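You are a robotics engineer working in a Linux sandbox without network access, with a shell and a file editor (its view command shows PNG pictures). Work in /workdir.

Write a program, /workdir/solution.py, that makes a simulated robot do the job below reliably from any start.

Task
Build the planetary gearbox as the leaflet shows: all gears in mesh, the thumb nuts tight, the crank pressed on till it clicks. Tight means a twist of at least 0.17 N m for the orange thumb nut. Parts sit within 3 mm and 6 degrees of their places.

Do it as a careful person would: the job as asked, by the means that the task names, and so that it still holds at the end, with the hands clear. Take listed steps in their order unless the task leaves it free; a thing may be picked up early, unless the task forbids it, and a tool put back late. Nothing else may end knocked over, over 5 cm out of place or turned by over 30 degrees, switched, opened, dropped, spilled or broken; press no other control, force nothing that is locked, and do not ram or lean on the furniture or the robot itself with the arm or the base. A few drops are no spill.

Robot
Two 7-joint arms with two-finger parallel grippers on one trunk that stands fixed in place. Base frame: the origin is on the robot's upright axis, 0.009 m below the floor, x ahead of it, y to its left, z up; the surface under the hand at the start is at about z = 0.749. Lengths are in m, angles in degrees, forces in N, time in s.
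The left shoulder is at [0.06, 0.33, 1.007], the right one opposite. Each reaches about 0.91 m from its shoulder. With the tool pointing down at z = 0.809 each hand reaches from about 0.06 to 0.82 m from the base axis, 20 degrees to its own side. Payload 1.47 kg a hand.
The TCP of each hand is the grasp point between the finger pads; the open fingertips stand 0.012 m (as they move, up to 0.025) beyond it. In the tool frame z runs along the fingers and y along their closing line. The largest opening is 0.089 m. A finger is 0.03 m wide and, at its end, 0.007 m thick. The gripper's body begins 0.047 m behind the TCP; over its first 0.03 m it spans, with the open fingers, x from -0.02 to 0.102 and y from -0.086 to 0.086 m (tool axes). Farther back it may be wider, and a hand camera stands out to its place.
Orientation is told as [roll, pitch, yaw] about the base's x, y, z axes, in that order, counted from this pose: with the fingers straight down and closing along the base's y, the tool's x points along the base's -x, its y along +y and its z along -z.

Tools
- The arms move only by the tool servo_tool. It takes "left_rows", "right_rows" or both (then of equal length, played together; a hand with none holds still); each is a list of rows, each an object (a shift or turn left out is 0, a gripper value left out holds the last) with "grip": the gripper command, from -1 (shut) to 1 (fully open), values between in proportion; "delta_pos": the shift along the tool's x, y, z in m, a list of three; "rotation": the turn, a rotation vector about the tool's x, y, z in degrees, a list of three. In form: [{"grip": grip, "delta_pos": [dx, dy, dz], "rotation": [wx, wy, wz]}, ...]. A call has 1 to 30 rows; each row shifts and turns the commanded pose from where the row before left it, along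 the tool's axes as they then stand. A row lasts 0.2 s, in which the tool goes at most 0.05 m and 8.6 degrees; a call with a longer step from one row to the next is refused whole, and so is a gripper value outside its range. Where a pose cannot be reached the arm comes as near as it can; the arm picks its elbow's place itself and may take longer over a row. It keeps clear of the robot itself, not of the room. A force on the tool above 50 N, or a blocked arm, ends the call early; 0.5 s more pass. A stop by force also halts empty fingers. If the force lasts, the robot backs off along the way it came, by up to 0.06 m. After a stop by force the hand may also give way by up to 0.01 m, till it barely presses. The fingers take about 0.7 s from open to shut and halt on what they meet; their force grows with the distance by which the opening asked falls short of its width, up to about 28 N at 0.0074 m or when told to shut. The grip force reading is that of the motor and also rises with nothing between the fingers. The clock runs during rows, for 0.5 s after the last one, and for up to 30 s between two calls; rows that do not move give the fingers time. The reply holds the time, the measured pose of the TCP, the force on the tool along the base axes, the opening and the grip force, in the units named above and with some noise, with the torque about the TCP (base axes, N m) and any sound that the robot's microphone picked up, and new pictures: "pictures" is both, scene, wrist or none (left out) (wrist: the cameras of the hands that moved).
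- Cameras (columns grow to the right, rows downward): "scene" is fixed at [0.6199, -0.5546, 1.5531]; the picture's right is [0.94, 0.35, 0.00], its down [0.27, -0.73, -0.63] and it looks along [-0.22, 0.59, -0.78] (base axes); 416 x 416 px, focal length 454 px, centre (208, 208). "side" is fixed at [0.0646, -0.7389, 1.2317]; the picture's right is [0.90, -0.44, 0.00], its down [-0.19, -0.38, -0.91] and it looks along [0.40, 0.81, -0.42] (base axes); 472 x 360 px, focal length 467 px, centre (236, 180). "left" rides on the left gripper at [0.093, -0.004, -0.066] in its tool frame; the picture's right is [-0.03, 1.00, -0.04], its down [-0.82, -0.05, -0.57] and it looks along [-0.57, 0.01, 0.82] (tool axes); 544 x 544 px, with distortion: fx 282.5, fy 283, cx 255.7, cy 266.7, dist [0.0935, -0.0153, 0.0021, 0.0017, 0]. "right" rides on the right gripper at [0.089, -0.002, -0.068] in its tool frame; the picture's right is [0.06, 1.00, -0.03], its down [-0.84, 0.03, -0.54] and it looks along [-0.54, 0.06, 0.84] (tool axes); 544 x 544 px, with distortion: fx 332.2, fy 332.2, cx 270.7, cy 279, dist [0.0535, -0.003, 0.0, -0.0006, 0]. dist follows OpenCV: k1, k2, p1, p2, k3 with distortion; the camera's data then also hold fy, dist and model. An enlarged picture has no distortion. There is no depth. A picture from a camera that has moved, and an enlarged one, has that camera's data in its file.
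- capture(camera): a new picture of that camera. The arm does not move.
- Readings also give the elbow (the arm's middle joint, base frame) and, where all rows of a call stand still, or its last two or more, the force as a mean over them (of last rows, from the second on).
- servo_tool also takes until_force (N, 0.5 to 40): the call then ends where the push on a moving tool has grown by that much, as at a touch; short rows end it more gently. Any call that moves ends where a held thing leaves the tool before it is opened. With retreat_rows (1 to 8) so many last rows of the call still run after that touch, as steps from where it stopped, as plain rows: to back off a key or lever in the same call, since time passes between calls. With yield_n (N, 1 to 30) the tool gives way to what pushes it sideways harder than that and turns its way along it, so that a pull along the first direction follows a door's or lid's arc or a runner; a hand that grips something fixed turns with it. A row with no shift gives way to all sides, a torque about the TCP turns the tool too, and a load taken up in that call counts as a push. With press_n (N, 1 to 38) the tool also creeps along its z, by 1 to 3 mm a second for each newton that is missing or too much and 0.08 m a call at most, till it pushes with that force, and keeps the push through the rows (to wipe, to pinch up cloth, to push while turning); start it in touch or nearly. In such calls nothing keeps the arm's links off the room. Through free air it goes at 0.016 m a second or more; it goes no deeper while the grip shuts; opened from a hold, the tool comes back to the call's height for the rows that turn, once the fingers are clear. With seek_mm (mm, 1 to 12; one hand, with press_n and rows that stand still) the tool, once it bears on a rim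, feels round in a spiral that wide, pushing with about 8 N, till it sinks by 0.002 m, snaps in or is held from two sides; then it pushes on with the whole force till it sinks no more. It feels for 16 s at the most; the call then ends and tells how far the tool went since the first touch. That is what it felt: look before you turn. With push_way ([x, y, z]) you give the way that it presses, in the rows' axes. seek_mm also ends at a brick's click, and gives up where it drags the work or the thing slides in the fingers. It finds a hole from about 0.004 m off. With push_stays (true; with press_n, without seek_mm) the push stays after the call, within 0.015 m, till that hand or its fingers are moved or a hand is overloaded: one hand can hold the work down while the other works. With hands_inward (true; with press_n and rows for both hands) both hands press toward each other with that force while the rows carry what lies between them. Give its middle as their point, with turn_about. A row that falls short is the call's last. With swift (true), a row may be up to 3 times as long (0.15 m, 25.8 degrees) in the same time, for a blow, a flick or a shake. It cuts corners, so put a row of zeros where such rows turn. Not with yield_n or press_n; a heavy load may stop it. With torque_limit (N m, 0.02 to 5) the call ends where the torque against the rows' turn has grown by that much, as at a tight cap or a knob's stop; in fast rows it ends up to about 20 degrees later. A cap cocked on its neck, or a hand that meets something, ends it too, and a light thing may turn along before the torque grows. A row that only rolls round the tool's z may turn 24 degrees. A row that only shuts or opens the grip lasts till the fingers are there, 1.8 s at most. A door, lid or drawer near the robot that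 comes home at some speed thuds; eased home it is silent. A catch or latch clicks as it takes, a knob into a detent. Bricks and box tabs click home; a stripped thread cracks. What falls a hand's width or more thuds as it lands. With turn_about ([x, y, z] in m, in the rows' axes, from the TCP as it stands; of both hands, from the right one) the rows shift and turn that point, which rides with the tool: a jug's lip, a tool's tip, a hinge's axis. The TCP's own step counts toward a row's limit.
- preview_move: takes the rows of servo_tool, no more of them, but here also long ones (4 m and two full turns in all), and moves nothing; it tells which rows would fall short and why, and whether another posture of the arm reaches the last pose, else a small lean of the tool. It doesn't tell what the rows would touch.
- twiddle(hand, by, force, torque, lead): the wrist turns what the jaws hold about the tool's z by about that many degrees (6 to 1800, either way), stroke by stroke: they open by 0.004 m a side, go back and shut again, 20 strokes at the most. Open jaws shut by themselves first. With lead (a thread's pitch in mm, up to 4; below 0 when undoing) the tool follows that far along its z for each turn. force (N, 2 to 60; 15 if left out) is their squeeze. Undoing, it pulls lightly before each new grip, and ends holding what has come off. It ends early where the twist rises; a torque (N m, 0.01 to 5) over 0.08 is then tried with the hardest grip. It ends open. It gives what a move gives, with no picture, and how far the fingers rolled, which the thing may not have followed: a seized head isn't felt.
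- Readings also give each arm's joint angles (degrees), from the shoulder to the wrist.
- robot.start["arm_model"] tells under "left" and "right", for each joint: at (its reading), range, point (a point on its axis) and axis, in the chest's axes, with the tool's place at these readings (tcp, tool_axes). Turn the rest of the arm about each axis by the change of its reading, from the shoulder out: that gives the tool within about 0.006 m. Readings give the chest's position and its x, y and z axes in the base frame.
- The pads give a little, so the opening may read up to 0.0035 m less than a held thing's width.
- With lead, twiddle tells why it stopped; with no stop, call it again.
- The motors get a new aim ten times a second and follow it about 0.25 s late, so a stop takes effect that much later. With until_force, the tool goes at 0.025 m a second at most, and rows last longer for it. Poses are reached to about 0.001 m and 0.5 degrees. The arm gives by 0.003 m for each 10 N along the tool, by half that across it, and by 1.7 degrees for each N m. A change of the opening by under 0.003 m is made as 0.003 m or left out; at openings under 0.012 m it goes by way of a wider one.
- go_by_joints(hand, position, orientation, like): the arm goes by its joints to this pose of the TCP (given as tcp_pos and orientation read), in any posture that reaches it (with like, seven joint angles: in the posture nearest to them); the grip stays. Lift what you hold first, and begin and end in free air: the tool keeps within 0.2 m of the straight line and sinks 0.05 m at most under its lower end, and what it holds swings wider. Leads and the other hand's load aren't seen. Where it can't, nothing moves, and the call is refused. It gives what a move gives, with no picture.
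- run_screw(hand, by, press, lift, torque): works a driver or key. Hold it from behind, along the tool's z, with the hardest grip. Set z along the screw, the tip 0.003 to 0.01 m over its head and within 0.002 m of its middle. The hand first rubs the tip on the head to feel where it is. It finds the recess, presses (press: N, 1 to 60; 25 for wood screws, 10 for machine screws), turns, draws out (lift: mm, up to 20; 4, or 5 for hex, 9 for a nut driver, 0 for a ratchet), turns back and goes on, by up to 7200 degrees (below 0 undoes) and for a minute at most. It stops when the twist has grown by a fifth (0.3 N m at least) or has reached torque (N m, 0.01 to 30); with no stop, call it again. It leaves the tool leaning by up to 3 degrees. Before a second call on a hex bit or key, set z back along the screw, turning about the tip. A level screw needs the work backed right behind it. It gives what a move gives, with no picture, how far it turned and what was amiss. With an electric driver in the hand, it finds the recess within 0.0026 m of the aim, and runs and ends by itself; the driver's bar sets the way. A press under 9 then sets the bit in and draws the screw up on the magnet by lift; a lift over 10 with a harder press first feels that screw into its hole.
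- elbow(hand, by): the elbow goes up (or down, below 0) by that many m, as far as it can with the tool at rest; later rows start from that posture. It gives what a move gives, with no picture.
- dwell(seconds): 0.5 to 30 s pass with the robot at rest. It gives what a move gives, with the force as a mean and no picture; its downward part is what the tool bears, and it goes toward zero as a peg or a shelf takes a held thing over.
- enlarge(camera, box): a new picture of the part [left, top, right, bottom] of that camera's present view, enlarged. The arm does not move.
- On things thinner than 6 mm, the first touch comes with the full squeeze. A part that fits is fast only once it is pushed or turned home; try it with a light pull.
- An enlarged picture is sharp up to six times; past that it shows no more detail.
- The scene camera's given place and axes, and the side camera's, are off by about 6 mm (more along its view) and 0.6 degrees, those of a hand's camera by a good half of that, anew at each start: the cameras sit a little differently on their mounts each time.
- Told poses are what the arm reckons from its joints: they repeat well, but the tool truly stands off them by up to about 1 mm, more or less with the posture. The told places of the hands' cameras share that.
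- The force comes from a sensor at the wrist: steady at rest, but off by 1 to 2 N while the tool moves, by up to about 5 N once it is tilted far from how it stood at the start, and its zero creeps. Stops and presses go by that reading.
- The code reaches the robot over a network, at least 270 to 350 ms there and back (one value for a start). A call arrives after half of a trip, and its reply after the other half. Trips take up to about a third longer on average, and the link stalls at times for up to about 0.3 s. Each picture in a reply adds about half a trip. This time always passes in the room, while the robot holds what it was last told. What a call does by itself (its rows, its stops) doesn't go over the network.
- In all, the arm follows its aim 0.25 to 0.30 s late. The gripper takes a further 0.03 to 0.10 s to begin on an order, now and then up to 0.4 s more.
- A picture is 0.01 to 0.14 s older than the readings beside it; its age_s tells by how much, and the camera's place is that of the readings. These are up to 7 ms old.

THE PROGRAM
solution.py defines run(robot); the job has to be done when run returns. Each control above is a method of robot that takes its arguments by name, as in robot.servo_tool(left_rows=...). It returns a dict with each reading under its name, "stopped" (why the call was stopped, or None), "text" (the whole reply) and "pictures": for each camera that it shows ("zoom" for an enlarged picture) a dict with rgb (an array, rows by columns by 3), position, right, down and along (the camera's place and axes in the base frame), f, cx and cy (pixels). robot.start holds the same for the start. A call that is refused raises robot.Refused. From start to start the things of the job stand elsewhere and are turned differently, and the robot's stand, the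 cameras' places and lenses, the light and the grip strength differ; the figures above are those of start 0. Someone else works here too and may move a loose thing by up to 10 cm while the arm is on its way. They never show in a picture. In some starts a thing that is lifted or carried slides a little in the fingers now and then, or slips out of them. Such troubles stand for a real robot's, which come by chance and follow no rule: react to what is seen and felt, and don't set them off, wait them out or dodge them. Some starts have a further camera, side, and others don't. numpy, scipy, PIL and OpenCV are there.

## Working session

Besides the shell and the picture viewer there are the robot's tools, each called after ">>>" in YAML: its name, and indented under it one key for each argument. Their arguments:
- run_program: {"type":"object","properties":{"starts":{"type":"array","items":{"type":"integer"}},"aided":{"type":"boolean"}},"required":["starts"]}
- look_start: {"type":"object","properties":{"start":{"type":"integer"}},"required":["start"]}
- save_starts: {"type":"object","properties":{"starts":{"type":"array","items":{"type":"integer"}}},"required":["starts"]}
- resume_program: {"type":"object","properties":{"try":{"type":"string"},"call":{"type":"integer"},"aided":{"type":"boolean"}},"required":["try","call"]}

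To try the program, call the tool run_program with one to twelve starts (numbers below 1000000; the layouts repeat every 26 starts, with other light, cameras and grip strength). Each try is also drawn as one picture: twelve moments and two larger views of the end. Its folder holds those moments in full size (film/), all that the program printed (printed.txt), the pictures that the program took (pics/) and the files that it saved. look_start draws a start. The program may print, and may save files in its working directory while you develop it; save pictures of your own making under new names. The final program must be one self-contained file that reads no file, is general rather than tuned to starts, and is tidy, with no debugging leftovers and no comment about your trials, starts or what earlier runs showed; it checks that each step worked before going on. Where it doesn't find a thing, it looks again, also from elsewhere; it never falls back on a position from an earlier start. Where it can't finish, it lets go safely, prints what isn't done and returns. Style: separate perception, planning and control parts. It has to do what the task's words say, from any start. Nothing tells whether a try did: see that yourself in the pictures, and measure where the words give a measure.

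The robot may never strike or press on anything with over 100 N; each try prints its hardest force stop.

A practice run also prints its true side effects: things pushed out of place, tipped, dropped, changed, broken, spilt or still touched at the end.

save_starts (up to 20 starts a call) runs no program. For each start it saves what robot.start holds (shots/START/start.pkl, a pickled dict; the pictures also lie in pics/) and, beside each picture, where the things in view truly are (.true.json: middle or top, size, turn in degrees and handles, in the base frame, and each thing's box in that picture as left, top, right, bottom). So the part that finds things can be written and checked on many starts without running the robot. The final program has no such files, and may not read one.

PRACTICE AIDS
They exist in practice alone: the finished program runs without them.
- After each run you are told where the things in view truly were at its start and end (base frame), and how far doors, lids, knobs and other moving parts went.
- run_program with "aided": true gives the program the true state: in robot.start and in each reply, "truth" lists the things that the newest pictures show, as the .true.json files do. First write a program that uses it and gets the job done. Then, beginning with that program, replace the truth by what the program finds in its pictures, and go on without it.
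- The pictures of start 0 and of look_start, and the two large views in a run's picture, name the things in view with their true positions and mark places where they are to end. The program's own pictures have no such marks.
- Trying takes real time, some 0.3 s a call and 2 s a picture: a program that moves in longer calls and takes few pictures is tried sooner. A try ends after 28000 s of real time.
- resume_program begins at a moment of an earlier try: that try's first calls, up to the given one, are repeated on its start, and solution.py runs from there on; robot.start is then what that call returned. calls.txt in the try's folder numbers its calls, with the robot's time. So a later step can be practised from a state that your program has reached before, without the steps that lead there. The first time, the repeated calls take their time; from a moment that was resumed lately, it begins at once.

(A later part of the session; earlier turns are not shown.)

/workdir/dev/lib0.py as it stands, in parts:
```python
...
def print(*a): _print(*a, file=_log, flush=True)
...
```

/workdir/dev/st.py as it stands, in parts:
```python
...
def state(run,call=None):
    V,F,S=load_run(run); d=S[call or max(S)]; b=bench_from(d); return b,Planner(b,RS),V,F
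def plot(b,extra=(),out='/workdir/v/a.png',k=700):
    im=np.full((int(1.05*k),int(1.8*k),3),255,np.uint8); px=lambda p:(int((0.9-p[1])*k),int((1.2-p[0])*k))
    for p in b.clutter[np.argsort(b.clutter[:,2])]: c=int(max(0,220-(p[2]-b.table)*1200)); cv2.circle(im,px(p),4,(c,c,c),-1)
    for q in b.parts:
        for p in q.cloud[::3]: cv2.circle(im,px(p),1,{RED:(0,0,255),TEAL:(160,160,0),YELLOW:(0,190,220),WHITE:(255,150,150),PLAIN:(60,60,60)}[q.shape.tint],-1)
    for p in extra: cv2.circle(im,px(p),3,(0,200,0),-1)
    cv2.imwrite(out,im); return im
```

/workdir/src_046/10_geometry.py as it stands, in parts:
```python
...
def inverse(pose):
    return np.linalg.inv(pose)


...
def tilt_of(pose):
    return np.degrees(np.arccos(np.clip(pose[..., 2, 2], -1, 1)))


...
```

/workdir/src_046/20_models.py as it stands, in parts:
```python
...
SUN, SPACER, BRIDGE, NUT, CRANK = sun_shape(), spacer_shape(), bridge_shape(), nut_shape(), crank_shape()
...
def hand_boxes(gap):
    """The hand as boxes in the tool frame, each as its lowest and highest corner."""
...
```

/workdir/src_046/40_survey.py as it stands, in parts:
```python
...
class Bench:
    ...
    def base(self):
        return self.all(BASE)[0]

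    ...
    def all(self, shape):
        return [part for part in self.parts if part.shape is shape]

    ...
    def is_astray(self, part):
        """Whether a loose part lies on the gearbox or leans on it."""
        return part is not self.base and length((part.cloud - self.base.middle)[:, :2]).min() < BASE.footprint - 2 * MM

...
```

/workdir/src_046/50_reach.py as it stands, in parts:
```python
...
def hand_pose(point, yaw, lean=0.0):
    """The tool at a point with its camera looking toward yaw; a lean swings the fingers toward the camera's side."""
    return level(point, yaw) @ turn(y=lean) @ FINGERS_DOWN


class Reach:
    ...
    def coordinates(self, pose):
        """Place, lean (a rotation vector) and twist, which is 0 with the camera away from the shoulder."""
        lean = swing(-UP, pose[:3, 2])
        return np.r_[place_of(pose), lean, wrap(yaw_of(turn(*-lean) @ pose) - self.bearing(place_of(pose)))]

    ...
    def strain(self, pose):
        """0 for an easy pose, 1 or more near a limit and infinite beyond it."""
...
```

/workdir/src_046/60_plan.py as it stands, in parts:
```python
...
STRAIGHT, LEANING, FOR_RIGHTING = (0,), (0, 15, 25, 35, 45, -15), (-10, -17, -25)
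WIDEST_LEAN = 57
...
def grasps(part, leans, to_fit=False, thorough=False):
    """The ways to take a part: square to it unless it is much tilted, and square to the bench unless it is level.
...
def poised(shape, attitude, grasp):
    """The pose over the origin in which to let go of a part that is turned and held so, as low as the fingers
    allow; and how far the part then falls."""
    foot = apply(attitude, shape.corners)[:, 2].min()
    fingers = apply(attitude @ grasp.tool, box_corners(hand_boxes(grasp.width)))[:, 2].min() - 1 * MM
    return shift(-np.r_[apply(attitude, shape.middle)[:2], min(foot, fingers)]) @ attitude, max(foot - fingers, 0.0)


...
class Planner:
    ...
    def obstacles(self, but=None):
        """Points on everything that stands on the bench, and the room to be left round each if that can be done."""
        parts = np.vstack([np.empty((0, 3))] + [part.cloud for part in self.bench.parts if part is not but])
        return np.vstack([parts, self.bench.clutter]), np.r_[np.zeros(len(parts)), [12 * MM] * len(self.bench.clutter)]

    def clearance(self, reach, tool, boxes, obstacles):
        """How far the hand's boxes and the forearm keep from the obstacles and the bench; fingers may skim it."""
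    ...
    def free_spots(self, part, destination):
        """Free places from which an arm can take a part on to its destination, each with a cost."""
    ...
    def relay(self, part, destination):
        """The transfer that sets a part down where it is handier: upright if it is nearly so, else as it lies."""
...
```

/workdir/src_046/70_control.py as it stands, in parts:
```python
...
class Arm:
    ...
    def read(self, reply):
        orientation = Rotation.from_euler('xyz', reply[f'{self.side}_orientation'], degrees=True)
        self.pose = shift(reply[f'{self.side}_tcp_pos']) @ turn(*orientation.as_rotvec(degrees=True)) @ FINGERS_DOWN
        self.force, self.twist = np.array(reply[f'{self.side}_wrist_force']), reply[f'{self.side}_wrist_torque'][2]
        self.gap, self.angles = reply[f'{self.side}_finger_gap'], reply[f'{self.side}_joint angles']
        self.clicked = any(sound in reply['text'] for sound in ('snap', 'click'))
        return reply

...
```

```bash
cd /workdir && grep -n -i "crank" runs/046_start34/log.txt | cut -c1-190 | head -24; W=170 dev/L 046_34 990 1037 "SETBACK|PICK|SET_DOWN|SHIFT|FETCH|SEATED|crank" | head -40; cat runs/046_start34/printed.txt | tail; cat dev/st.py
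```

```text
56:43/46   fit [43] crank (621.4 736.5 -0.5 y174.4 t0.0) d [52.7 -5.5 -0.5] dy174.4 s0.27
57:43/46   fit [43] crank (626.1 769.3 10.2 y-95.6 t88.5) d [57.3 12.3  0.2] dy-95.6 s0.30
58:43/46   fit [43] crank (577.5 731.5 10.5 y-4.8 t87.3) d [8.7 4.5 0.4] dy-4.8 s0.29
62:44/46   fit [44] crank (496.1 748.8 -0.6 y-5.5 t0.0) d [-14.2   8.3  -0.6] dy-5.5 s0.46
63:44/46   fit [44] crank (541.7 779.6 9.7 y-90.8 t87.3) d [31.4 24.1 -0.3] dy-90.8 s0.43
64:44/46   fit [44] crank (518.3 779.8 9.5 y-98.9 t86.4) d [ 8.  54.3 -0.6] dy-98.9 s0.49
84:56/62   fit [56] crank (553.4 738.2 3.0 y174.5 t0.0) d [49.2  5.2  3. ] dy174.5 s0.49
85:56/62   fit [56] crank (526.3 748.6 12.3 y-12.4 t88.3) d [22.1  0.6  2.3] dy-12.4 s0.19
86:56/62   fit [56] crank (527.0 749.4 10.1 y-173.4 t84.2) d [22.8 31.4  0. ] dy-173.4 s0.11
101:66/77   fit [66] crank (648.5 -256.7 0.6 y-178.8 t0.0) d [42.3  1.8  0.6] dy-178.8 s0.21
102:66/77   fit [66] crank (634.1 -284.8 8.7 y142.7 t89.4) d [ 27.9 -41.3  -1.3] dy142.7 s0.15
103:66/77   fit [66] crank (651.2 -253.0 9.0 y152.2 t89.9) d [45.  20.5 -1. ] dy152.2 s0.18
107:67/77   fit [67] crank (348.8 -195.7 -0.5 y-72.1 t0.0) d [15.6  1.3 -0.5] dy-72.1 s0.18
108:67/77   fit [67] crank (354.0 -195.1 8.6 y-79.9 t87.9) d [ 20.8 -13.1  -1.5] dy-79.9 s0.13
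109:67/77   fit [67] crank (354.1 -198.6 7.1 y94.0 t87.6) d [20.9 13.4 -2.9] dy94.0 s0.10
127:81/96   fit [81] crank (613.0 -329.1 2.0 y9.8 t0.0) d [15.7 -0.1  2. ] dy9.8 s0.18
128:81/96   fit [81] crank (612.1 -294.0 9.8 y-66.1 t89.0) d [14.8 20.  -0.2] dy-66.1 s0.10
129:81/96   fit [81] crank (587.2 -305.7 9.7 y-58.3 t89.3) d [-10.1  38.3  -0.3] dy-58.3 s0.16
130:82/96   fit [82] crank (520.9 -452.5 0.8 y-37.9 t0.0) d [ 9.1 16.   0.8] dy-37.9 s0.35
131:82/96   fit [82] crank (524.7 -447.1 9.6 y-38.2 t89.7) d [12.9  6.4 -0.4] dy-38.2 s0.93
132:82/96   fit [82] crank (552.9 -468.9 10.3 y141.7 t89.1) d [41.2 14.6  0.3] dy141.7 s0.38
230:152/230   fit [82] crank (526.4 -443.7 9.9 y-38.0 t89.4) d [ 1.7  3.3 -0.1] dy0.2 s0.93
1296:806/1381 PLACE seat:crank[597.3 -67.6  70.1] None
1297:806/1381 FETCH seat:crank[597.3 -67.6  70.1]
993 fit crank (428.6 -422.8 10.6 y21.4 t89.4) d [0. 0.8 0.3] dy-0.1 s0.81
993 SET_DOWN
996 SHIFT_ANY 
996 SHIFT_PART crank(468.2 -423.0 10.0 y21.5 t89.3) T(R c1.3 open70 goal(428.0 -422.5 10.0 y21.5 t89.3))
996 PICK crank(468.2 -423.0 10.0 y21.5 t89.3) T(R c1.3 open70 goal(428.0 -422.5 10.0 y21.5 t89.3)) (428.0 -422.5 10.0 y21.5 t89.3)
996 FIND_PART crank(468.2 -423.0 10.0 y21.5 t89.3) (487.5 -423.8 23.5 y111.5 t0.0)
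998 fit crank (468.1 -424.2 10.2 y21.8 t89.4) d [-0.1 -1.2 0.2] dy0.3 s0.99
1003 fit crank (468.4 -423.6 10.4 y21.6 t89.3) d [0.2 0.7 0.2] dy-0.4 s0.80
1003 SET_DOWN
1004 SETBACK the crank has left the fingers
1008 fit crank (469.5 -429.1 0.7 y39.7 t0.0) d [4.2 -10.1 0.7] dy39.7 s0.85
1008 fit crank (464.8 -422.4 10.9 y35.7 t79.9) d [-0.5 -18.4 0.9] dy35.7 s0.45
1008 fit crank (472.5 -435.0 5.8 y28.4 t76.8) d [7.3 -1. -4.2] dy28.4 s0.34
1008 CONFIRM crank(469.5 -429.1 0.7 y39.7 t0.0)
1012 fit [1010, 1012] crank (468.9 -428.5 0.3 y39.5 t0.0) d [0.1 0.4 -0.4] dy-0.1 s0.78
1012 PLACE seat:crank[597.3 -67.6 70.1] None
1012 FETCH seat:crank[597.3 -67.6 70.1]
1012 PICK crank(468.9 -428.5 0.0 y39.5 t0.0) T(R c0.5 open34 goal(597.3 -67.6 70.1 y39.3 t0.0)) (468.9 -428.5 0.0 y39.5 t0.0)
1012 FIND_PART crank(468.9 -428.5 0.0 y39.5 t0.0) (468.9 -428.5 28.2 y39.5 t0.0)
1014 fit crank (468.9 -428.6 0.0 y39.5 t0.0) d [-0. -0.1 0.] dy-0.0 s0.88
1019 fit crank (469.6 -428.6 0.3 y40.5 t0.1) d [0.6 0.2 0.2] dy1.0 s0.91
1019 INSERT seat:crank[597.3 -67.6 70.1] 39.2530
1021 fit crank (597.1 -67.6 110.0 y39.6 t0.3) d [-0.5 0.2 0.] dy0.2 s0.85
1022 FIND_PIN seat:crank[596.9 -67.9 70.1]
1026 PRESS_HOME crank(597.3 -67.1 70.4 y39.1 t0.3) seat:crank[596.9 -67.9 70.1] (597.3 -67.1 98.5 y39.1 t0.0)
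1033 INSPECT crank(597.3 -67.1 70.1 y39.1 t0.3)
1036 fit [1034, 1036] crank (597.8 -67.3 69.5 y39.2 t0.5) d [0.5 -0.2 -0.6] dy0.0 s0.94
1036 fit [1034, 1036] crank (597.7 -67.4 69.4 y39.2 t0.4) d [0.9 0.2 1.3] dy0.0 s0.93
1036 fit [1034, 1036] crank (597.8 -67.3 69.8 y39.2 t0.6) d [-0.2 -0.9 -2.3] dy0.0 s0.93
1036 SEATED crank [0.9 0.5 -0.6] t0.5
The gearbox is built.
exec(open('/workdir/dev/show.py').read().split("if __name__")[0])
def state(run,call=None):
    V,F,S=load_run(run); d=S[call or max(S)]; b=bench_from(d); return b,Planner(b,RS),V,F
def plot(b,extra=(),out='/workdir/v/a.png',k=700):
    im=np.full((int(1.05*k),int(1.8*k),3),255,np.uint8); px=lambda p:(int((0.9-p[1])*k),int((1.2-p[0])*k))
    for p in b.clutter[np.argsort(b.clutter[:,2])]: c=int(max(0,220-(p[2]-b.table)*1200)); cv2.circle(im,px(p),4,(c,c,c),-1)
    for q in b.parts:
        for p in q.cloud[::3]: cv2.circle(im,px(p),1,{RED:(0,0,255),TEAL:(160,160,0),YELLOW:(0,190,220),WHITE:(255,150,150),PLAIN:(60,60,60)}[q.shape.tint],-1)
    for p in extra: cv2.circle(im,px(p),3,(0,200,0),-1)
    cv2.imwrite(out,im); return im
```

```bash
cd /workdir && cat src/20_models.py
```

```text
# ----------------------------------------------------------------------------------------------------------------
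# Models: each thing is a set of convex solids and of circles on their faces; its origin is under its axis
# ----------------------------------------------------------------------------------------------------------------

PLAIN, RED, TEAL, YELLOW, WHITE = 'plain', 'red', 'teal', 'yellow', 'white'
THIRDS = (0, 120, 240)
STUD_CIRCLE, PLANET_CIRCLE = 71, 36
PIN_TOP, STUD_TOP = 40, 75

# outward is 1 where the tint lies inside the circle, -1 where it lies around it; facing is 1 on a top face.
Circle = namedtuple('Circle', 'radius z tint outward facing at', defaults=(PLAIN, 1, 1, (0, 0)))


class Solid:
    def __init__(self, tint, corners_mm):
        self.tint = tint
        self.corners = np.array(corners_mm, float) * MM
        self.faces = np.unique(ConvexHull(self.corners).equations.round(7), axis=0)
        self.middle = self.corners.mean(axis=0)
        self.radius = length(self.corners - self.middle).max()


class Shape:
    """period is the turn about z after which the shape looks the same, 0 for a round one."""

    def __init__(self, name, tint, period, solids, circles=()):
        self.name, self.tint, self.period, self.solids, self.circles = name, tint, period, solids, circles
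        self.corners = np.vstack([solid.corners for solid in solids])
        self.height = self.corners[:, 2].max()
        self.middle = (self.corners.min(axis=0) + self.corners.max(axis=0)) / 2 * (UP if period < 360 else 1)
        self.radius = length(self.corners - self.middle).max()
        self.footprint = length((self.corners - self.middle)[:, :2]).max()
        self.middles = np.array([solid.middle for solid in solids])
        self.radii = np.array([solid.radius for solid in solids])

    @cached_property
    def cloud(self):
        """Points a few millimetres apart all over the shape."""
        points = [self.corners]
        for solid in self.solids:
            spans = zip(solid.corners.min(axis=0), solid.corners.max(axis=0))
            grid = np.array(list(itertools.product(*(np.linspace(*span, int(np.ptp(span) / (4 * MM)) + 3)
                                                     for span in spans))))
            walls = [np.c_[solid.corners[:, :2], np.full(len(solid.corners), z)] for z in np.unique(grid[:, 2])]
            grid = np.vstack([grid, *walls])
            depth = -(grid @ solid.faces[:, :3].T + solid.faces[:, 3]).max(axis=1)
            points.append(grid[(depth > -0.1 * MM) & (depth < 1 * MM)])
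        return thinned(np.vstack(points), 2 * MM)


def polar(radius, angle):
    return radius * toward(angle)[:2]


def turned(tint, profile, at=(0, 0), facets=36):
    """A solid of revolution from (radius, z) pairs."""
    fuller = 1 + (np.pi / facets) ** 2 / 3
    return Solid(tint, [(*(at + polar(radius * fuller, angle)), z)
                        for radius, z in profile for angle in np.arange(facets) * 360 / facets])


def spoke(tint, angle, corners):
    """A solid from (radius, half width, z) corners, mirrored about the ray at this angle."""
    return Solid(tint, [(*(polar(radius, angle) + polar(side * half, angle + 90)), z)
                        for radius, half, z in corners for side in (-1, 1)])


def bar(tint, angle, start, end, half, height):
    return spoke(tint, angle, [(radius, half, z) for radius in (start, end) for z in (0, height)])


def gear_body(tint, foot):
    flank = [(14.6, 1.75), (16.3, 2.1), (18, 1.8), (19.5, 1.1), (20.6, 0.4)]
    corners = [(radius, half, z) for radius, half in flank for z in (foot + 2, foot + 14)]
    corners += [(radius, half, z) for radius, half in ((14.6, 0.6), (20.6, 0.15)) for z in (foot, foot + 16)]
    return ([turned(tint, [(14.6, foot), (15, foot + 0.4), (15, foot + 15.6), (14.6, foot + 16)])]
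            + [spoke(tint, angle, corners) for angle in range(0, 360, 30)])


def base_shape():
    studs = [polar(STUD_CIRCLE, angle) for angle in THIRDS]
    solids = [turned(PLAIN, [(84, 0), (84, 13.4), (83.4, 14)], facets=120),
              turned(PLAIN, [(3.8, 14), (3.8, PIN_TOP - 2), (2.6, PIN_TOP)], facets=24)]
    solids += [turned(PLAIN, [(3, 14), (3, STUD_TOP - 1.7), (2, STUD_TOP)], at, 24) for at in studs]
    return Shape('gearbox base', PLAIN, 120, solids,
                 [Circle(2.6, PIN_TOP)] + [Circle(2, STUD_TOP, at=at) for at in studs])


def bearing_shape():
    circles = [Circle(radius, z, RED, outward, facing)
               for z, facing in ((6.7, 1), (0.3, -1)) for radius, outward in ((9.4, 1), (5.95, -1))]
    return Shape('bearing', RED, 0, [turned(PLAIN, [(10.6, 0), (11, 0.4), (11, 6.6), (10.6, 7)])], circles)


def carrier_shape():
    pins = [polar(PLANET_CIRCLE, angle) for angle in THIRDS]
    solids = [turned(WHITE, [(18, 0), (18, 9.4)])] + [bar(WHITE, angle, 0, 36, 10, 9.4) for angle in THIRDS]
    solids += [turned(WHITE, [(10, 0), (10, 9.4)], at) for at in pins]
    solids += [turned(WHITE, [(3.8, 9.4), (3.8, 16.9), (2.6, 18.9)], at, 24) for at in pins]
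    return Shape('planet carrier', WHITE, 120, solids, [Circle(5.4, 9.4, WHITE, -1), Circle(12, 0, WHITE, -1, -1)])


def ring_shape():
    lugs = [polar(STUD_CIRCLE, angle) for angle in THIRDS]
    wall = [(radius, half, z) for radius, half in ((57.3, 5.1), (62.92, 5.52)) for z in (0, 24)]
    tooth = [(radius, half, z) for radius, half in ((57.4, 2.9), (51.8, 0.5)) for z in (2.8, 21.5)]
    tooth += [(radius, half, z) for radius, half in ((57.4, 1), (51.8, 0.4)) for z in (0, 24)]
    solids = [spoke(TEAL, angle, corners) for angle in range(5, 360, 10) for corners in (wall, tooth)]
    solids += [bar(TEAL, angle, 60, STUD_CIRCLE, 9, 24) for angle in THIRDS]
    solids += [turned(TEAL, [(9, 0), (9, 24)], at) for at in lugs]
    return Shape('ring gear', TEAL, 120, solids, [Circle(3.4, 24, TEAL, -1, at=at) for at in lugs])


def planet_shape():
    return Shape('planet gear', YELLOW, 30, gear_body(YELLOW, 0) + [turned(YELLOW, [(9, 16), (9, 24.6), (8.6, 25)])],
                 [Circle(5.1, 25), Circle(11.9, 0, facing=-1)])


def sun_shape():
    solids = [turned(RED, [(8, 0), (8, 27.4), (7.6, 27.8)]),
              turned(PLAIN, [(3.8, 27.8), (3.8, 54.2), (2.6, 56.2)], facets=24)]
    return Shape('sun gear', RED, 30, gear_body(RED, 1.8) + solids, [Circle(2.6, 56.2)])


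def spacer_shape():
    circles = [Circle(radius, z, PLAIN, 1, facing) for radius, z, facing in
               ((7.25, 18, 1), (4.4, 18, 1), (3.3, 17.1, 1), (7.25, 0, -1), (4.4, 0, -1), (3.3, 0.9, -1))]
    return Shape('spacer', WHITE, 0, [turned(PLAIN, [(7.1, 0), (7.5, 0.4), (7.5, 17.6), (7.1, 18)])], circles)


def bridge_shape():
    ends = [polar(STUD_CIRCLE, angle) for angle in THIRDS]
    solids = [turned(TEAL, [(18, 0), (18, 9.2)])] + [bar(TEAL, angle, 0, STUD_CIRCLE, 9, 9.2) for angle in THIRDS]
    solids += [turned(TEAL, [(9, 0), (9, 9.2)], at) for at in ends]
    return Shape('bridge', TEAL, 120, solids, [Circle(11.2, 9.2)] + [Circle(3.4, 9.2, at=at) for at in ends])


def nut_shape():
    lobe = [(radius - inset, half, z) for radius, half in ((11.3, 3), (12.2, 1.3), (12.5, 0.4))
            for inset, z in ((1, 3), (0, 4), (0, 12), (1, 13))]
    solids = [turned(RED, [(7, 0), (7, 3)]), turned(RED, [(10.7, 3), (11.7, 4), (11.7, 12), (10.7, 13)])]
    return Shape('thumb nut', RED, 30, solids + [spoke(RED, angle, lobe) for angle in range(0, 360, 30)],
                 [Circle(5.45, 13, RED, -1), Circle(3.1, 0, RED, -1, -1)])


def crank_shape():
    solids = [turned(RED, [(9.6, 0), (10, 0.4), (10, 13.1), (9.2, 14.1)]), bar(RED, 0, 0, 38, 6, 9.1),
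              turned(RED, [(7.5, 0), (7.5, 9.1), (6.05, 10.6)], (38, 0)),
              turned(RED, [(6.05, 10.6), (7.3, 27), (6.6, 28.7), (4.5, 30)], (38, 0))]
    return Shape('crank', RED, 360, solids, [Circle(5.1, 0, facing=-1)])


def tip_shape(name, radius, point):
    """The end of a pin."""
    return Shape(name, PLAIN, 0, [turned(PLAIN, [(radius, 0), (radius, 12.1), (point, 14)], facets=24)],
                 [Circle(point, 14)])


PIN, STUD = tip_shape('pin', 3.8, 2.6), tip_shape('stud', 3, 2)
BASE, BEARING, CARRIER, RING, PLANET = base_shape(), bearing_shape(), carrier_shape(), ring_shape(), planet_shape()
SUN, SPACER, BRIDGE, NUT, CRANK = sun_shape(), spacer_shape(), bridge_shape(), nut_shape(), crank_shape()
KIT = {BASE: 1, BEARING: 5, CARRIER: 1, RING: 1, PLANET: 3, SUN: 1, SPACER: 3, BRIDGE: 1, NUT: 3, CRANK: 1}
TWO_FACED = (BEARING, SPACER)

# The turns about its own x by which a part can come to rest.
RESTS = {PLANET: (90, 142, 180), SUN: (90, 114), SPACER: (90,), NUT: (90, 180), CRANK: (90, -90),
         CARRIER: (180,), BEARING: (90,)}


def both_ways(*headings):
    return [toward(angle + half_turn) for half_turn in (0, 180) for angle in headings]


# Where the jaws can shut on a thing: the middle between them, the directions of their closing line, the width, and
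# the span of heights that the pads may touch. A hold with a drawback serves only for moving a part about.
Hold = namedtuple('Hold', 'at lines width low high drawback', defaults=(0,))
ANY_WAY, BETWEEN_TEETH, END_TO_END = both_ways(*range(0, 180, 15)), both_ways(*range(15, 180, 30)), (UP, -UP)
AXIS = (0, 0)
HOLDS = {
    BASE: [Hold(AXIS, ANY_WAY, 7.6, 20, 38)],
    BEARING: [Hold(AXIS, ANY_WAY, 22, 1.6, 7), Hold(AXIS, END_TO_END, 7, 3.5, 3.5, 1)],
    CARRIER: [Hold(polar(33, angle), both_ways(angle + 90), 20, 2, 9.4) for angle in THIRDS],
    RING: [Hold(polar(56.5, lug + angle), both_ways(lug + angle), 13, low, 24)
           for lug in THIRDS for angle in (30, 40, 60, 80, 90) for low in (12.5, 19)],
    PLANET: [Hold(AXIS, ANY_WAY, 18, 17.6, 25), Hold(AXIS, BETWEEN_TEETH, 40, 2, 14, 0.1),
             Hold(AXIS, END_TO_END, 25, 12.5, 12.5, 1)],
    SUN: [Hold(AXIS, ANY_WAY, 16, 19.8, 27.8), Hold(AXIS, BETWEEN_TEETH, 40, 2, 16, 0.1),
          Hold(AXIS, ANY_WAY, 7.6, 32, 52, 1)],
    SPACER: [Hold(AXIS, ANY_WAY, 15, 4, 18), Hold(AXIS, ANY_WAY, 15, 8, 18), Hold(AXIS, END_TO_END, 18, 9, 9, 1)],
    BRIDGE: [Hold(polar(34, angle), both_ways(angle + 90), 18, 1.8, 9.2) for angle in THIRDS],
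    NUT: [Hold(AXIS, BETWEEN_TEETH, 24.3, 4, 12), Hold(AXIS, ANY_WAY, 24.6, 4, 12, 0.3),
          Hold(AXIS, END_TO_END, 13, 6.5, 6.5, 1)],
    CRANK: [Hold(AXIS, both_ways(90), 20, 3, 14), Hold((17.75, 0), both_ways(0), 55.5, 1.6, 14, 0.1),
            Hold((38, 0), ANY_WAY, 14.2, 15, 28, 2), Hold(AXIS, END_TO_END, 14, 7, 7, 1)],
}

FULL_GAP, LETTING_GO = 0.089, 0.007


def fingertip(gap):
    """How far the fingertips stand beyond the TCP at this opening; they swing on 55 mm links."""
    return np.sqrt(0.055 ** 2 - (gap / 2 - 0.009) ** 2) - 0.0298


@lru_cache(maxsize=None)
def hand_boxes(gap):
    """The hand as boxes in the tool frame, each as its lowest and highest corner."""
    pad, tip = gap / 2 / MM, fingertip(gap) / MM
    finger = [((-15, pad, tip - 48), (15, pad + 7, tip)),
              ((-12, pad + 7, tip - 48), (12, pad + 14, tip - 12.5)),
              ((-13, pad + 2, tip - 56), (13, pad + 27, tip - 39)),
              ((-13, pad + 2, -70), (13, 63 + 0.55 * pad, tip - 56))]
    mirrored = [((x0, -y1, z0), (x1, -y0, z1)) for (x0, y0, z0), (x1, y1, z1) in finger]
    body = [((-22, -52, -78), (33, 52, -36)), ((-57, -52, -125), (40, 52, -78)),
            ((-42, -55, -200), (42, 55, -125)), ((33, -8, -125), (90, 8, -85)), ((72, -17, -102), (116, 17, -58))]
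    return np.array(finger + mirrored + body) * MM


@lru_cache(maxsize=None)
def hand_shape(gap_mm):
    return Shape('hand', PLAIN, 360, [Solid(PLAIN, box_corners([box]) / MM) for box in hand_boxes(gap_mm * MM)[:9]])


class Part:
    """A thing as last seen. Once it is built in, host is the thing that it rides on."""

    def __init__(self, shape, pose):
        self.shape, self.pose, self.host = shape, pose, None

    @property
    def middle(self):
        return apply(self.pose, self.shape.middle)

    @property
    def cloud(self):
        return apply(self.pose, self.shape.cloud)

    @property
    def bottom(self):
        return apply(self.pose, self.shape.corners)[:, 2].min()

    @property
    def upright(self):
        return tilt_of(self.pose) < 25


def lying(shape, tilt):
    """The pose of a shape that rests on the plane z = 0 with this tilt, its middle over the origin."""
    pose = turn(x=tilt) @ turn(z=15 if tilt and shape.period == 30 else 0) @ shift(-shape.middle)
    return raised(pose, -apply(pose, shape.corners)[:, 2].min())
```

```bash
cd /workdir && cat > /tmp/a.py <<'E'
exec(open('/workdir/dev/st.py').read())
np.set_printoptions(precision=3,suppress=True,linewidth=200)
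b,P,V,F=state('046_start34')
c=b.all(CRANK)[0]; print(c.pose, tilt_of(c.pose), b.is_astray(c))
dest=b.base.middle+[0,0,.04]
gs=list(grasps(c,FOR_RIGHTING)); print(len(gs))
cw=[g for g in gs if abs(g.tool[2,1])<.5]; print(len(cw), set(g.width for g in cw))
picks=P.picks(c,cw); print(len(picks))
for pick in picks[:60]:
    axis = pick.grasp.tool[2, :3]
    short = np.degrees(np.arctan2(axis[0], -axis[2])) % 360 - WIDEST_LEAN
    tool = hand_pose(0, 180, WIDEST_LEAN + min(short, 0))
    rest, fall = poised(c.shape, tool @ inverse(pick.grasp.tool), pick.grasp)
    print('%.2f'%pick.cost, pick.grasp.width, pick.opening, 'short %.0f fall %.1f'%(short,fall*1e3), pick.reach.coordinates(c.pose@pick.grasp.tool)[6].round())
for g in cw[::6]:
    t=c.pose@g.tool; axis=g.tool[2,:3]
    print(g.width,(np.degrees(np.arctan2(axis[0], -axis[2])) % 360).round(),[ (r.strain(t), r.coordinates(t)[6].round()) for r in P.reaches])
E
python3 /tmp/a.py | cut -c1-200 | head -90; grep -E "SHIFT_PART crank" runs/046_start34/log.txt | head -4 | cut -c1-200
```

```text
[[ 0.787  0.033 -0.616  0.526]
 [-0.616 -0.013 -0.788 -0.444]
 [-0.034  0.999  0.01   0.756]
 [ 0.     0.     0.     1.   ]] 89.42485358519832 False
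216
158 {0.0555, 0.014199999999999999}
57
0.93 0.0555 0.0695 short 204 fall 2.4 68.0
0.93 0.0555 0.0695 short 204 fall 0.6 68.0
0.93 0.0555 0.0695 short 204 fall 0.0 68.0
0.93 0.0555 0.0695 short 204 fall 0.0 67.0
0.93 0.0555 0.0695 short 204 fall 0.0 67.0
0.94 0.0555 0.0695 short 204 fall 4.3 68.0
0.96 0.0555 0.0695 short 204 fall 6.1 68.0
0.97 0.0555 0.0695 short 204 fall 0.0 67.0
1.00 0.0555 0.0695 short 204 fall 0.0 67.0
1.01 0.0555 0.0695 short 204 fall 8.0 69.0
1.05 0.0555 0.0695 short 204 fall 0.0 67.0
1.09 0.0555 0.0695 short 204 fall 0.0 66.0
1.15 0.0555 0.0695 short 204 fall 0.0 66.0
1.17 0.0555 0.0695 short 197 fall 0.0 67.0
1.18 0.0555 0.0695 short 197 fall 7.2 68.0
1.18 0.0555 0.0695 short 197 fall 5.3 68.0
1.19 0.0555 0.0695 short 197 fall 3.3 68.0
1.19 0.0555 0.0695 short 197 fall 0.0 67.0
1.20 0.0555 0.0695 short 197 fall 1.4 68.0
1.20 0.0555 0.0695 short 197 fall 0.0 68.0
1.21 0.0555 0.0695 short 204 fall 0.0 66.0
1.23 0.0555 0.0695 short 197 fall 0.0 67.0
1.29 0.0555 0.0695 short 204 fall 0.0 66.0
1.31 0.0555 0.0695 short 197 fall 0.0 67.0
1.38 0.0555 0.0695 short 204 fall 0.0 65.0
1.41 0.0555 0.0695 short 197 fall 0.0 66.0
1.48 0.0555 0.0695 short 204 fall 0.0 65.0
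1.51 0.0555 0.0695 short 189 fall 0.0 67.0
1.52 0.0555 0.0695 short 189 fall 1.0 67.0
1.52 0.0555 0.0695 short 189 fall 0.0 67.0
1.54 0.0555 0.0695 short 189 fall 0.0 67.0
1.54 0.0555 0.0695 short 197 fall 0.0 66.0
1.55 0.0555 0.0695 short 189 fall 6.9 68.0
1.55 0.0555 0.0695 short 189 fall 3.0 68.0
1.56 0.0555 0.0695 short 189 fall 4.9 68.0
1.66 0.0555 0.0695 short 189 fall 0.0 67.0
1.72 0.0555 0.0695 short 197 fall 0.0 66.0
1.84 0.0555 0.0695 short 189 fall 0.0 66.0
1.97 0.0555 0.0695 short 197 fall 0.0 66.0
2.11 0.0555 0.0695 short 189 fall 0.0 66.0
3.10 0.014199999999999999 0.0282 short 204 fall 11.4 70.0
3.22 0.014199999999999999 0.0282 short 197 fall 12.7 70.0
3.26 0.014199999999999999 0.0282 short 197 fall 14.6 70.0
3.31 0.014199999999999999 0.0282 short 197 fall 16.5 70.0
3.32 0.014199999999999999 0.0282 short 204 fall 13.2 70.0
3.42 0.014199999999999999 0.0282 short 197 fall 18.4 70.0
3.49 0.014199999999999999 0.0282 short 189 fall 14.5 70.0
3.52 0.014199999999999999 0.0282 short 189 fall 16.5 70.0
3.55 0.014199999999999999 0.0282 short 189 fall 18.5 70.0
3.58 0.014199999999999999 0.0282 short 189 fall 20.5 70.0
3.68 0.014199999999999999 0.0212 short 204 fall 13.2 70.0
3.73 0.014199999999999999 0.0282 short 197 fall 20.3 71.0
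4.12 0.014199999999999999 0.0212 short 197 fall 20.3 71.0
4.20 0.014199999999999999 0.0282 short 204 fall 15.0 70.0
4.55 0.014199999999999999 0.0212 short 204 fall 15.0 70.0
11.85 0.014199999999999999 0.0282 short 204 fall 16.9 70.0
11.85 0.014199999999999999 0.0212 short 204 fall 16.9 70.0
0.0555 261.0 [(inf, np.float64(111.0)), (np.float64(0.012685943962167143), np.float64(68.0))]
0.0555 261.0 [(inf, np.float64(111.0)), (np.float64(0.01227949983051274), np.float64(67.0))]
0.0555 261.0 [(inf, np.float64(110.0)), (np.float64(0.011773865994389322), np.float64(66.0))]
0.0555 254.0 [(inf, np.float64(111.0)), (np.float64(0.0758745083404208), np.float64(67.0))]
0.0555 254.0 [(inf, np.float64(111.0)), (np.float64(0.0754249675775324), np.float64(67.0))]
0.0555 246.0 [(inf, np.float64(111.0)), (np.float64(0.22021935982004848), np.float64(67.0))]
0.0555 246.0 [(inf, np.float64(111.0)), (np.float64(0.22158957273821248), np.float64(68.0))]
0.0555 79.0 [(inf, np.float64(-69.0)), (np.float64(0.016509510456095753), np.float64(-113.0))]
0.0555 79.0 [(inf, np.float64(-70.0)), (np.float64(0.01604434518383842), np.float64(-114.0))]
0.0555 79.0 [(inf, np.float64(-68.0)), (np.float64(0.01730662189609643), np.float64(-111.0))]
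0.0555 72.0 [(inf, np.float64(-69.0)), (np.float64(0.12207953679086501), np.float64(-113.0))]
0.0555 72.0 [(inf, np.float64(-69.0)), (np.float64(0.11805059708063828), np.float64(-112.0))]
0.0555 64.0 [(inf, np.float64(-69.0)), (np.float64(0.44968397107838837), np.float64(-113.0))]
0.0555 64.0 [(inf, np.float64(-69.0)), (np.float64(0.4316846675991929), np.float64(-112.0))]
0.014199999999999999 261.0 [(inf, np.float64(111.0)), (np.float64(0.013719349987094835), np.float64(70.0))]
0.014199999999999999 261.0 [(inf, np.float64(111.0)), (np.float64(0.013135069359318198), np.float64(69.0))]
0.014199999999999999 261.0 [(inf, np.float64(110.0)), (np.float64(0.01255034456396588), np.float64(68.0))]
0.014199999999999999 254.0 [(inf, np.float64(111.0)), (np.float64(0.08204937329417754), np.float64(70.0))]
0.014199999999999999 254.0 [(inf, np.float64(111.0)), (np.float64(0.07901141609179664), np.float64(68.0))]
0.014199999999999999 246.0 [(inf, np.float64(111.0)), (np.float64(0.22826857978677947), np.float64(70.0))]
0.014199999999999999 79.0 [(inf, np.float64(-69.0)), (np.float64(0.017062889315664617), np.float64(-111.0))]
0.014199999999999999 79.0 [(inf, np.float64(-69.0)), (np.float64(0.017552457463335662), np.float64(-110.0))]
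0.014199999999999999 79.0 [(inf, np.float64(-68.0)), (np.float64(0.01801420388817285), np.float64(-109.0))]
0.014199999999999999 72.0 [(inf, np.float64(-69.0)), (np.float64(0.11335309352044412), np.float64(-110.0))]
0.014199999999999999 72.0 [(inf, np.float64(-68.0)), (np.float64(0.11211705845808351), np.float64(-110.0))]
0.014199999999999999 64.0 [(inf, np.float64(-68.0)), (np.float64(0.4024555980021218), np.float64(-110.0))]
806/1381 SHIFT_PART crank(526.4 -443.7 9.9 y-38.0 t89.4) T(R c1.4 open70 goal(427.9 -422.7 10.0 y22.0 t89.4))
816/1405 SHIFT_PART crank(427.9 -422.9 10.0 y22.0 t89.4) T(R c1.2 open70 goal(457.9 -422.8 10.0 y22.0 t89.4))
826/1422 SHIFT_PART crank(457.8 -423.2 10.0 y21.9 t89.2) T(R c1.3 open70 goal(507.9 -422.7 10.0 y21.9 t89.2))
836/1441 SHIFT_PART crank(507.7 -422.8 10.0 y22.1 t89.1) T(R c1.3 open70 goal(427.9 -422.8 10.0 y22.1 t89.1))
```

```bash
cd /workdir && cat > /tmp/a.py <<'E'
exec(open('/workdir/dev/st.py').read())
import time
np.set_printoptions(precision=3,suppress=True,linewidth=200)
b,P,V,F=state('046_start34')
c=b.all(CRANK)[0]
dest=b.base.middle+[0,0,.04]
spots=list(P.free_spots(c,dest)); print(len(spots))
plot(b,[s for s,_ in spots])
t=time.time(); T=P.relay(c,dest); print(time.time()-t); c.pose=T.goal
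ob=P.obstacles(but=c)
cw=[g for g in grasps(c,FOR_RIGHTING) if abs(g.tool[2,1])<.5]
for g in cw[::4]:
    t=c.pose@g.tool; axis=g.tool[2,:3]; r=P.reaches[1]
    a=(np.degrees(np.arctan2(axis[0], -axis[2])) % 360).round()
    if a<100: print(g.width,a,'%.2f'%g.cost,r.strain(t), r.coordinates(t)[6].round(), P.clearance(r,t,hand_boxes(g.width+.007),ob), P.clearance(r,t,hand_boxes(g.width+.006),(c.cloud,np.zeros(len(c.cloud)))))
E
python3 /tmp/a.py | cut -c1-200 | head -40
```

```text
62
1.3951220512390137
0.0555 79.0 0.89 0.005912699899013442 -55.0 0.002160784911471875 0.002987923545021951
0.0555 79.0 0.90 0.006016204727508635 -55.0 0.0041304004174963 0.0029879235450218956
0.0555 79.0 0.94 0.0062264133749680844 -56.0 0.008069631429545206 0.0029879235450218956
0.0555 79.0 1.11 0.005029452395191972 -53.0 -0.004200000000000001 0.0029887436796416957
0.0555 79.0 1.42 0.004664834233597776 -52.0 -0.004200000000000001 0.002991610761825029
0.0555 72.0 1.10 0.04745819099882827 -54.0 -0.00363214937949258 0.002987923545021951
0.0555 72.0 1.13 0.0469551538015447 -54.0 -0.004200000000000001 0.0029879235450218956
0.0555 72.0 1.59 0.046031837683596706 -53.0 -0.004200000000000001 0.0029896993737028345
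0.0555 64.0 1.29 0.213705711149768 -55.0 -0.004200000000000001 0.0029879235450219234
0.0555 64.0 1.34 0.21327105092247017 -55.0 -0.004200000000000001 0.0029879235450219234
0.014199999999999999 79.0 2.84 0.006231150756074802 -56.0 -0.0016637232555896874 0.0
0.014199999999999999 79.0 2.84 0.00583880053859029 -55.0 -0.004200000000000001 0.0
0.014199999999999999 79.0 2.92 0.005461627997873122 -54.0 -0.004200000000000001 0.0
0.014199999999999999 79.0 3.17 0.005099697429021116 -53.0 -0.004200000000000001 0.002783772566839762
0.014199999999999999 72.0 3.02 0.04774554238526557 -54.0 -0.004200000000000001 0.0
0.014199999999999999 72.0 3.06 0.0490848204172766 -55.0 -0.004200000000000001 0.0
0.014199999999999999 72.0 3.17 0.04725646874751166 -54.0 -0.004200000000000001 0.0
0.014199999999999999 64.0 3.22 0.21311513592889086 -55.0 -0.004200000000000001 0.0
0.014199999999999999 64.0 3.24 0.2129236935217261 -55.0 -0.004200000000000001 0.0
0.014199999999999999 64.0 3.58 0.21415462626490223 -53.0 -0.004200000000000001 0.0
```

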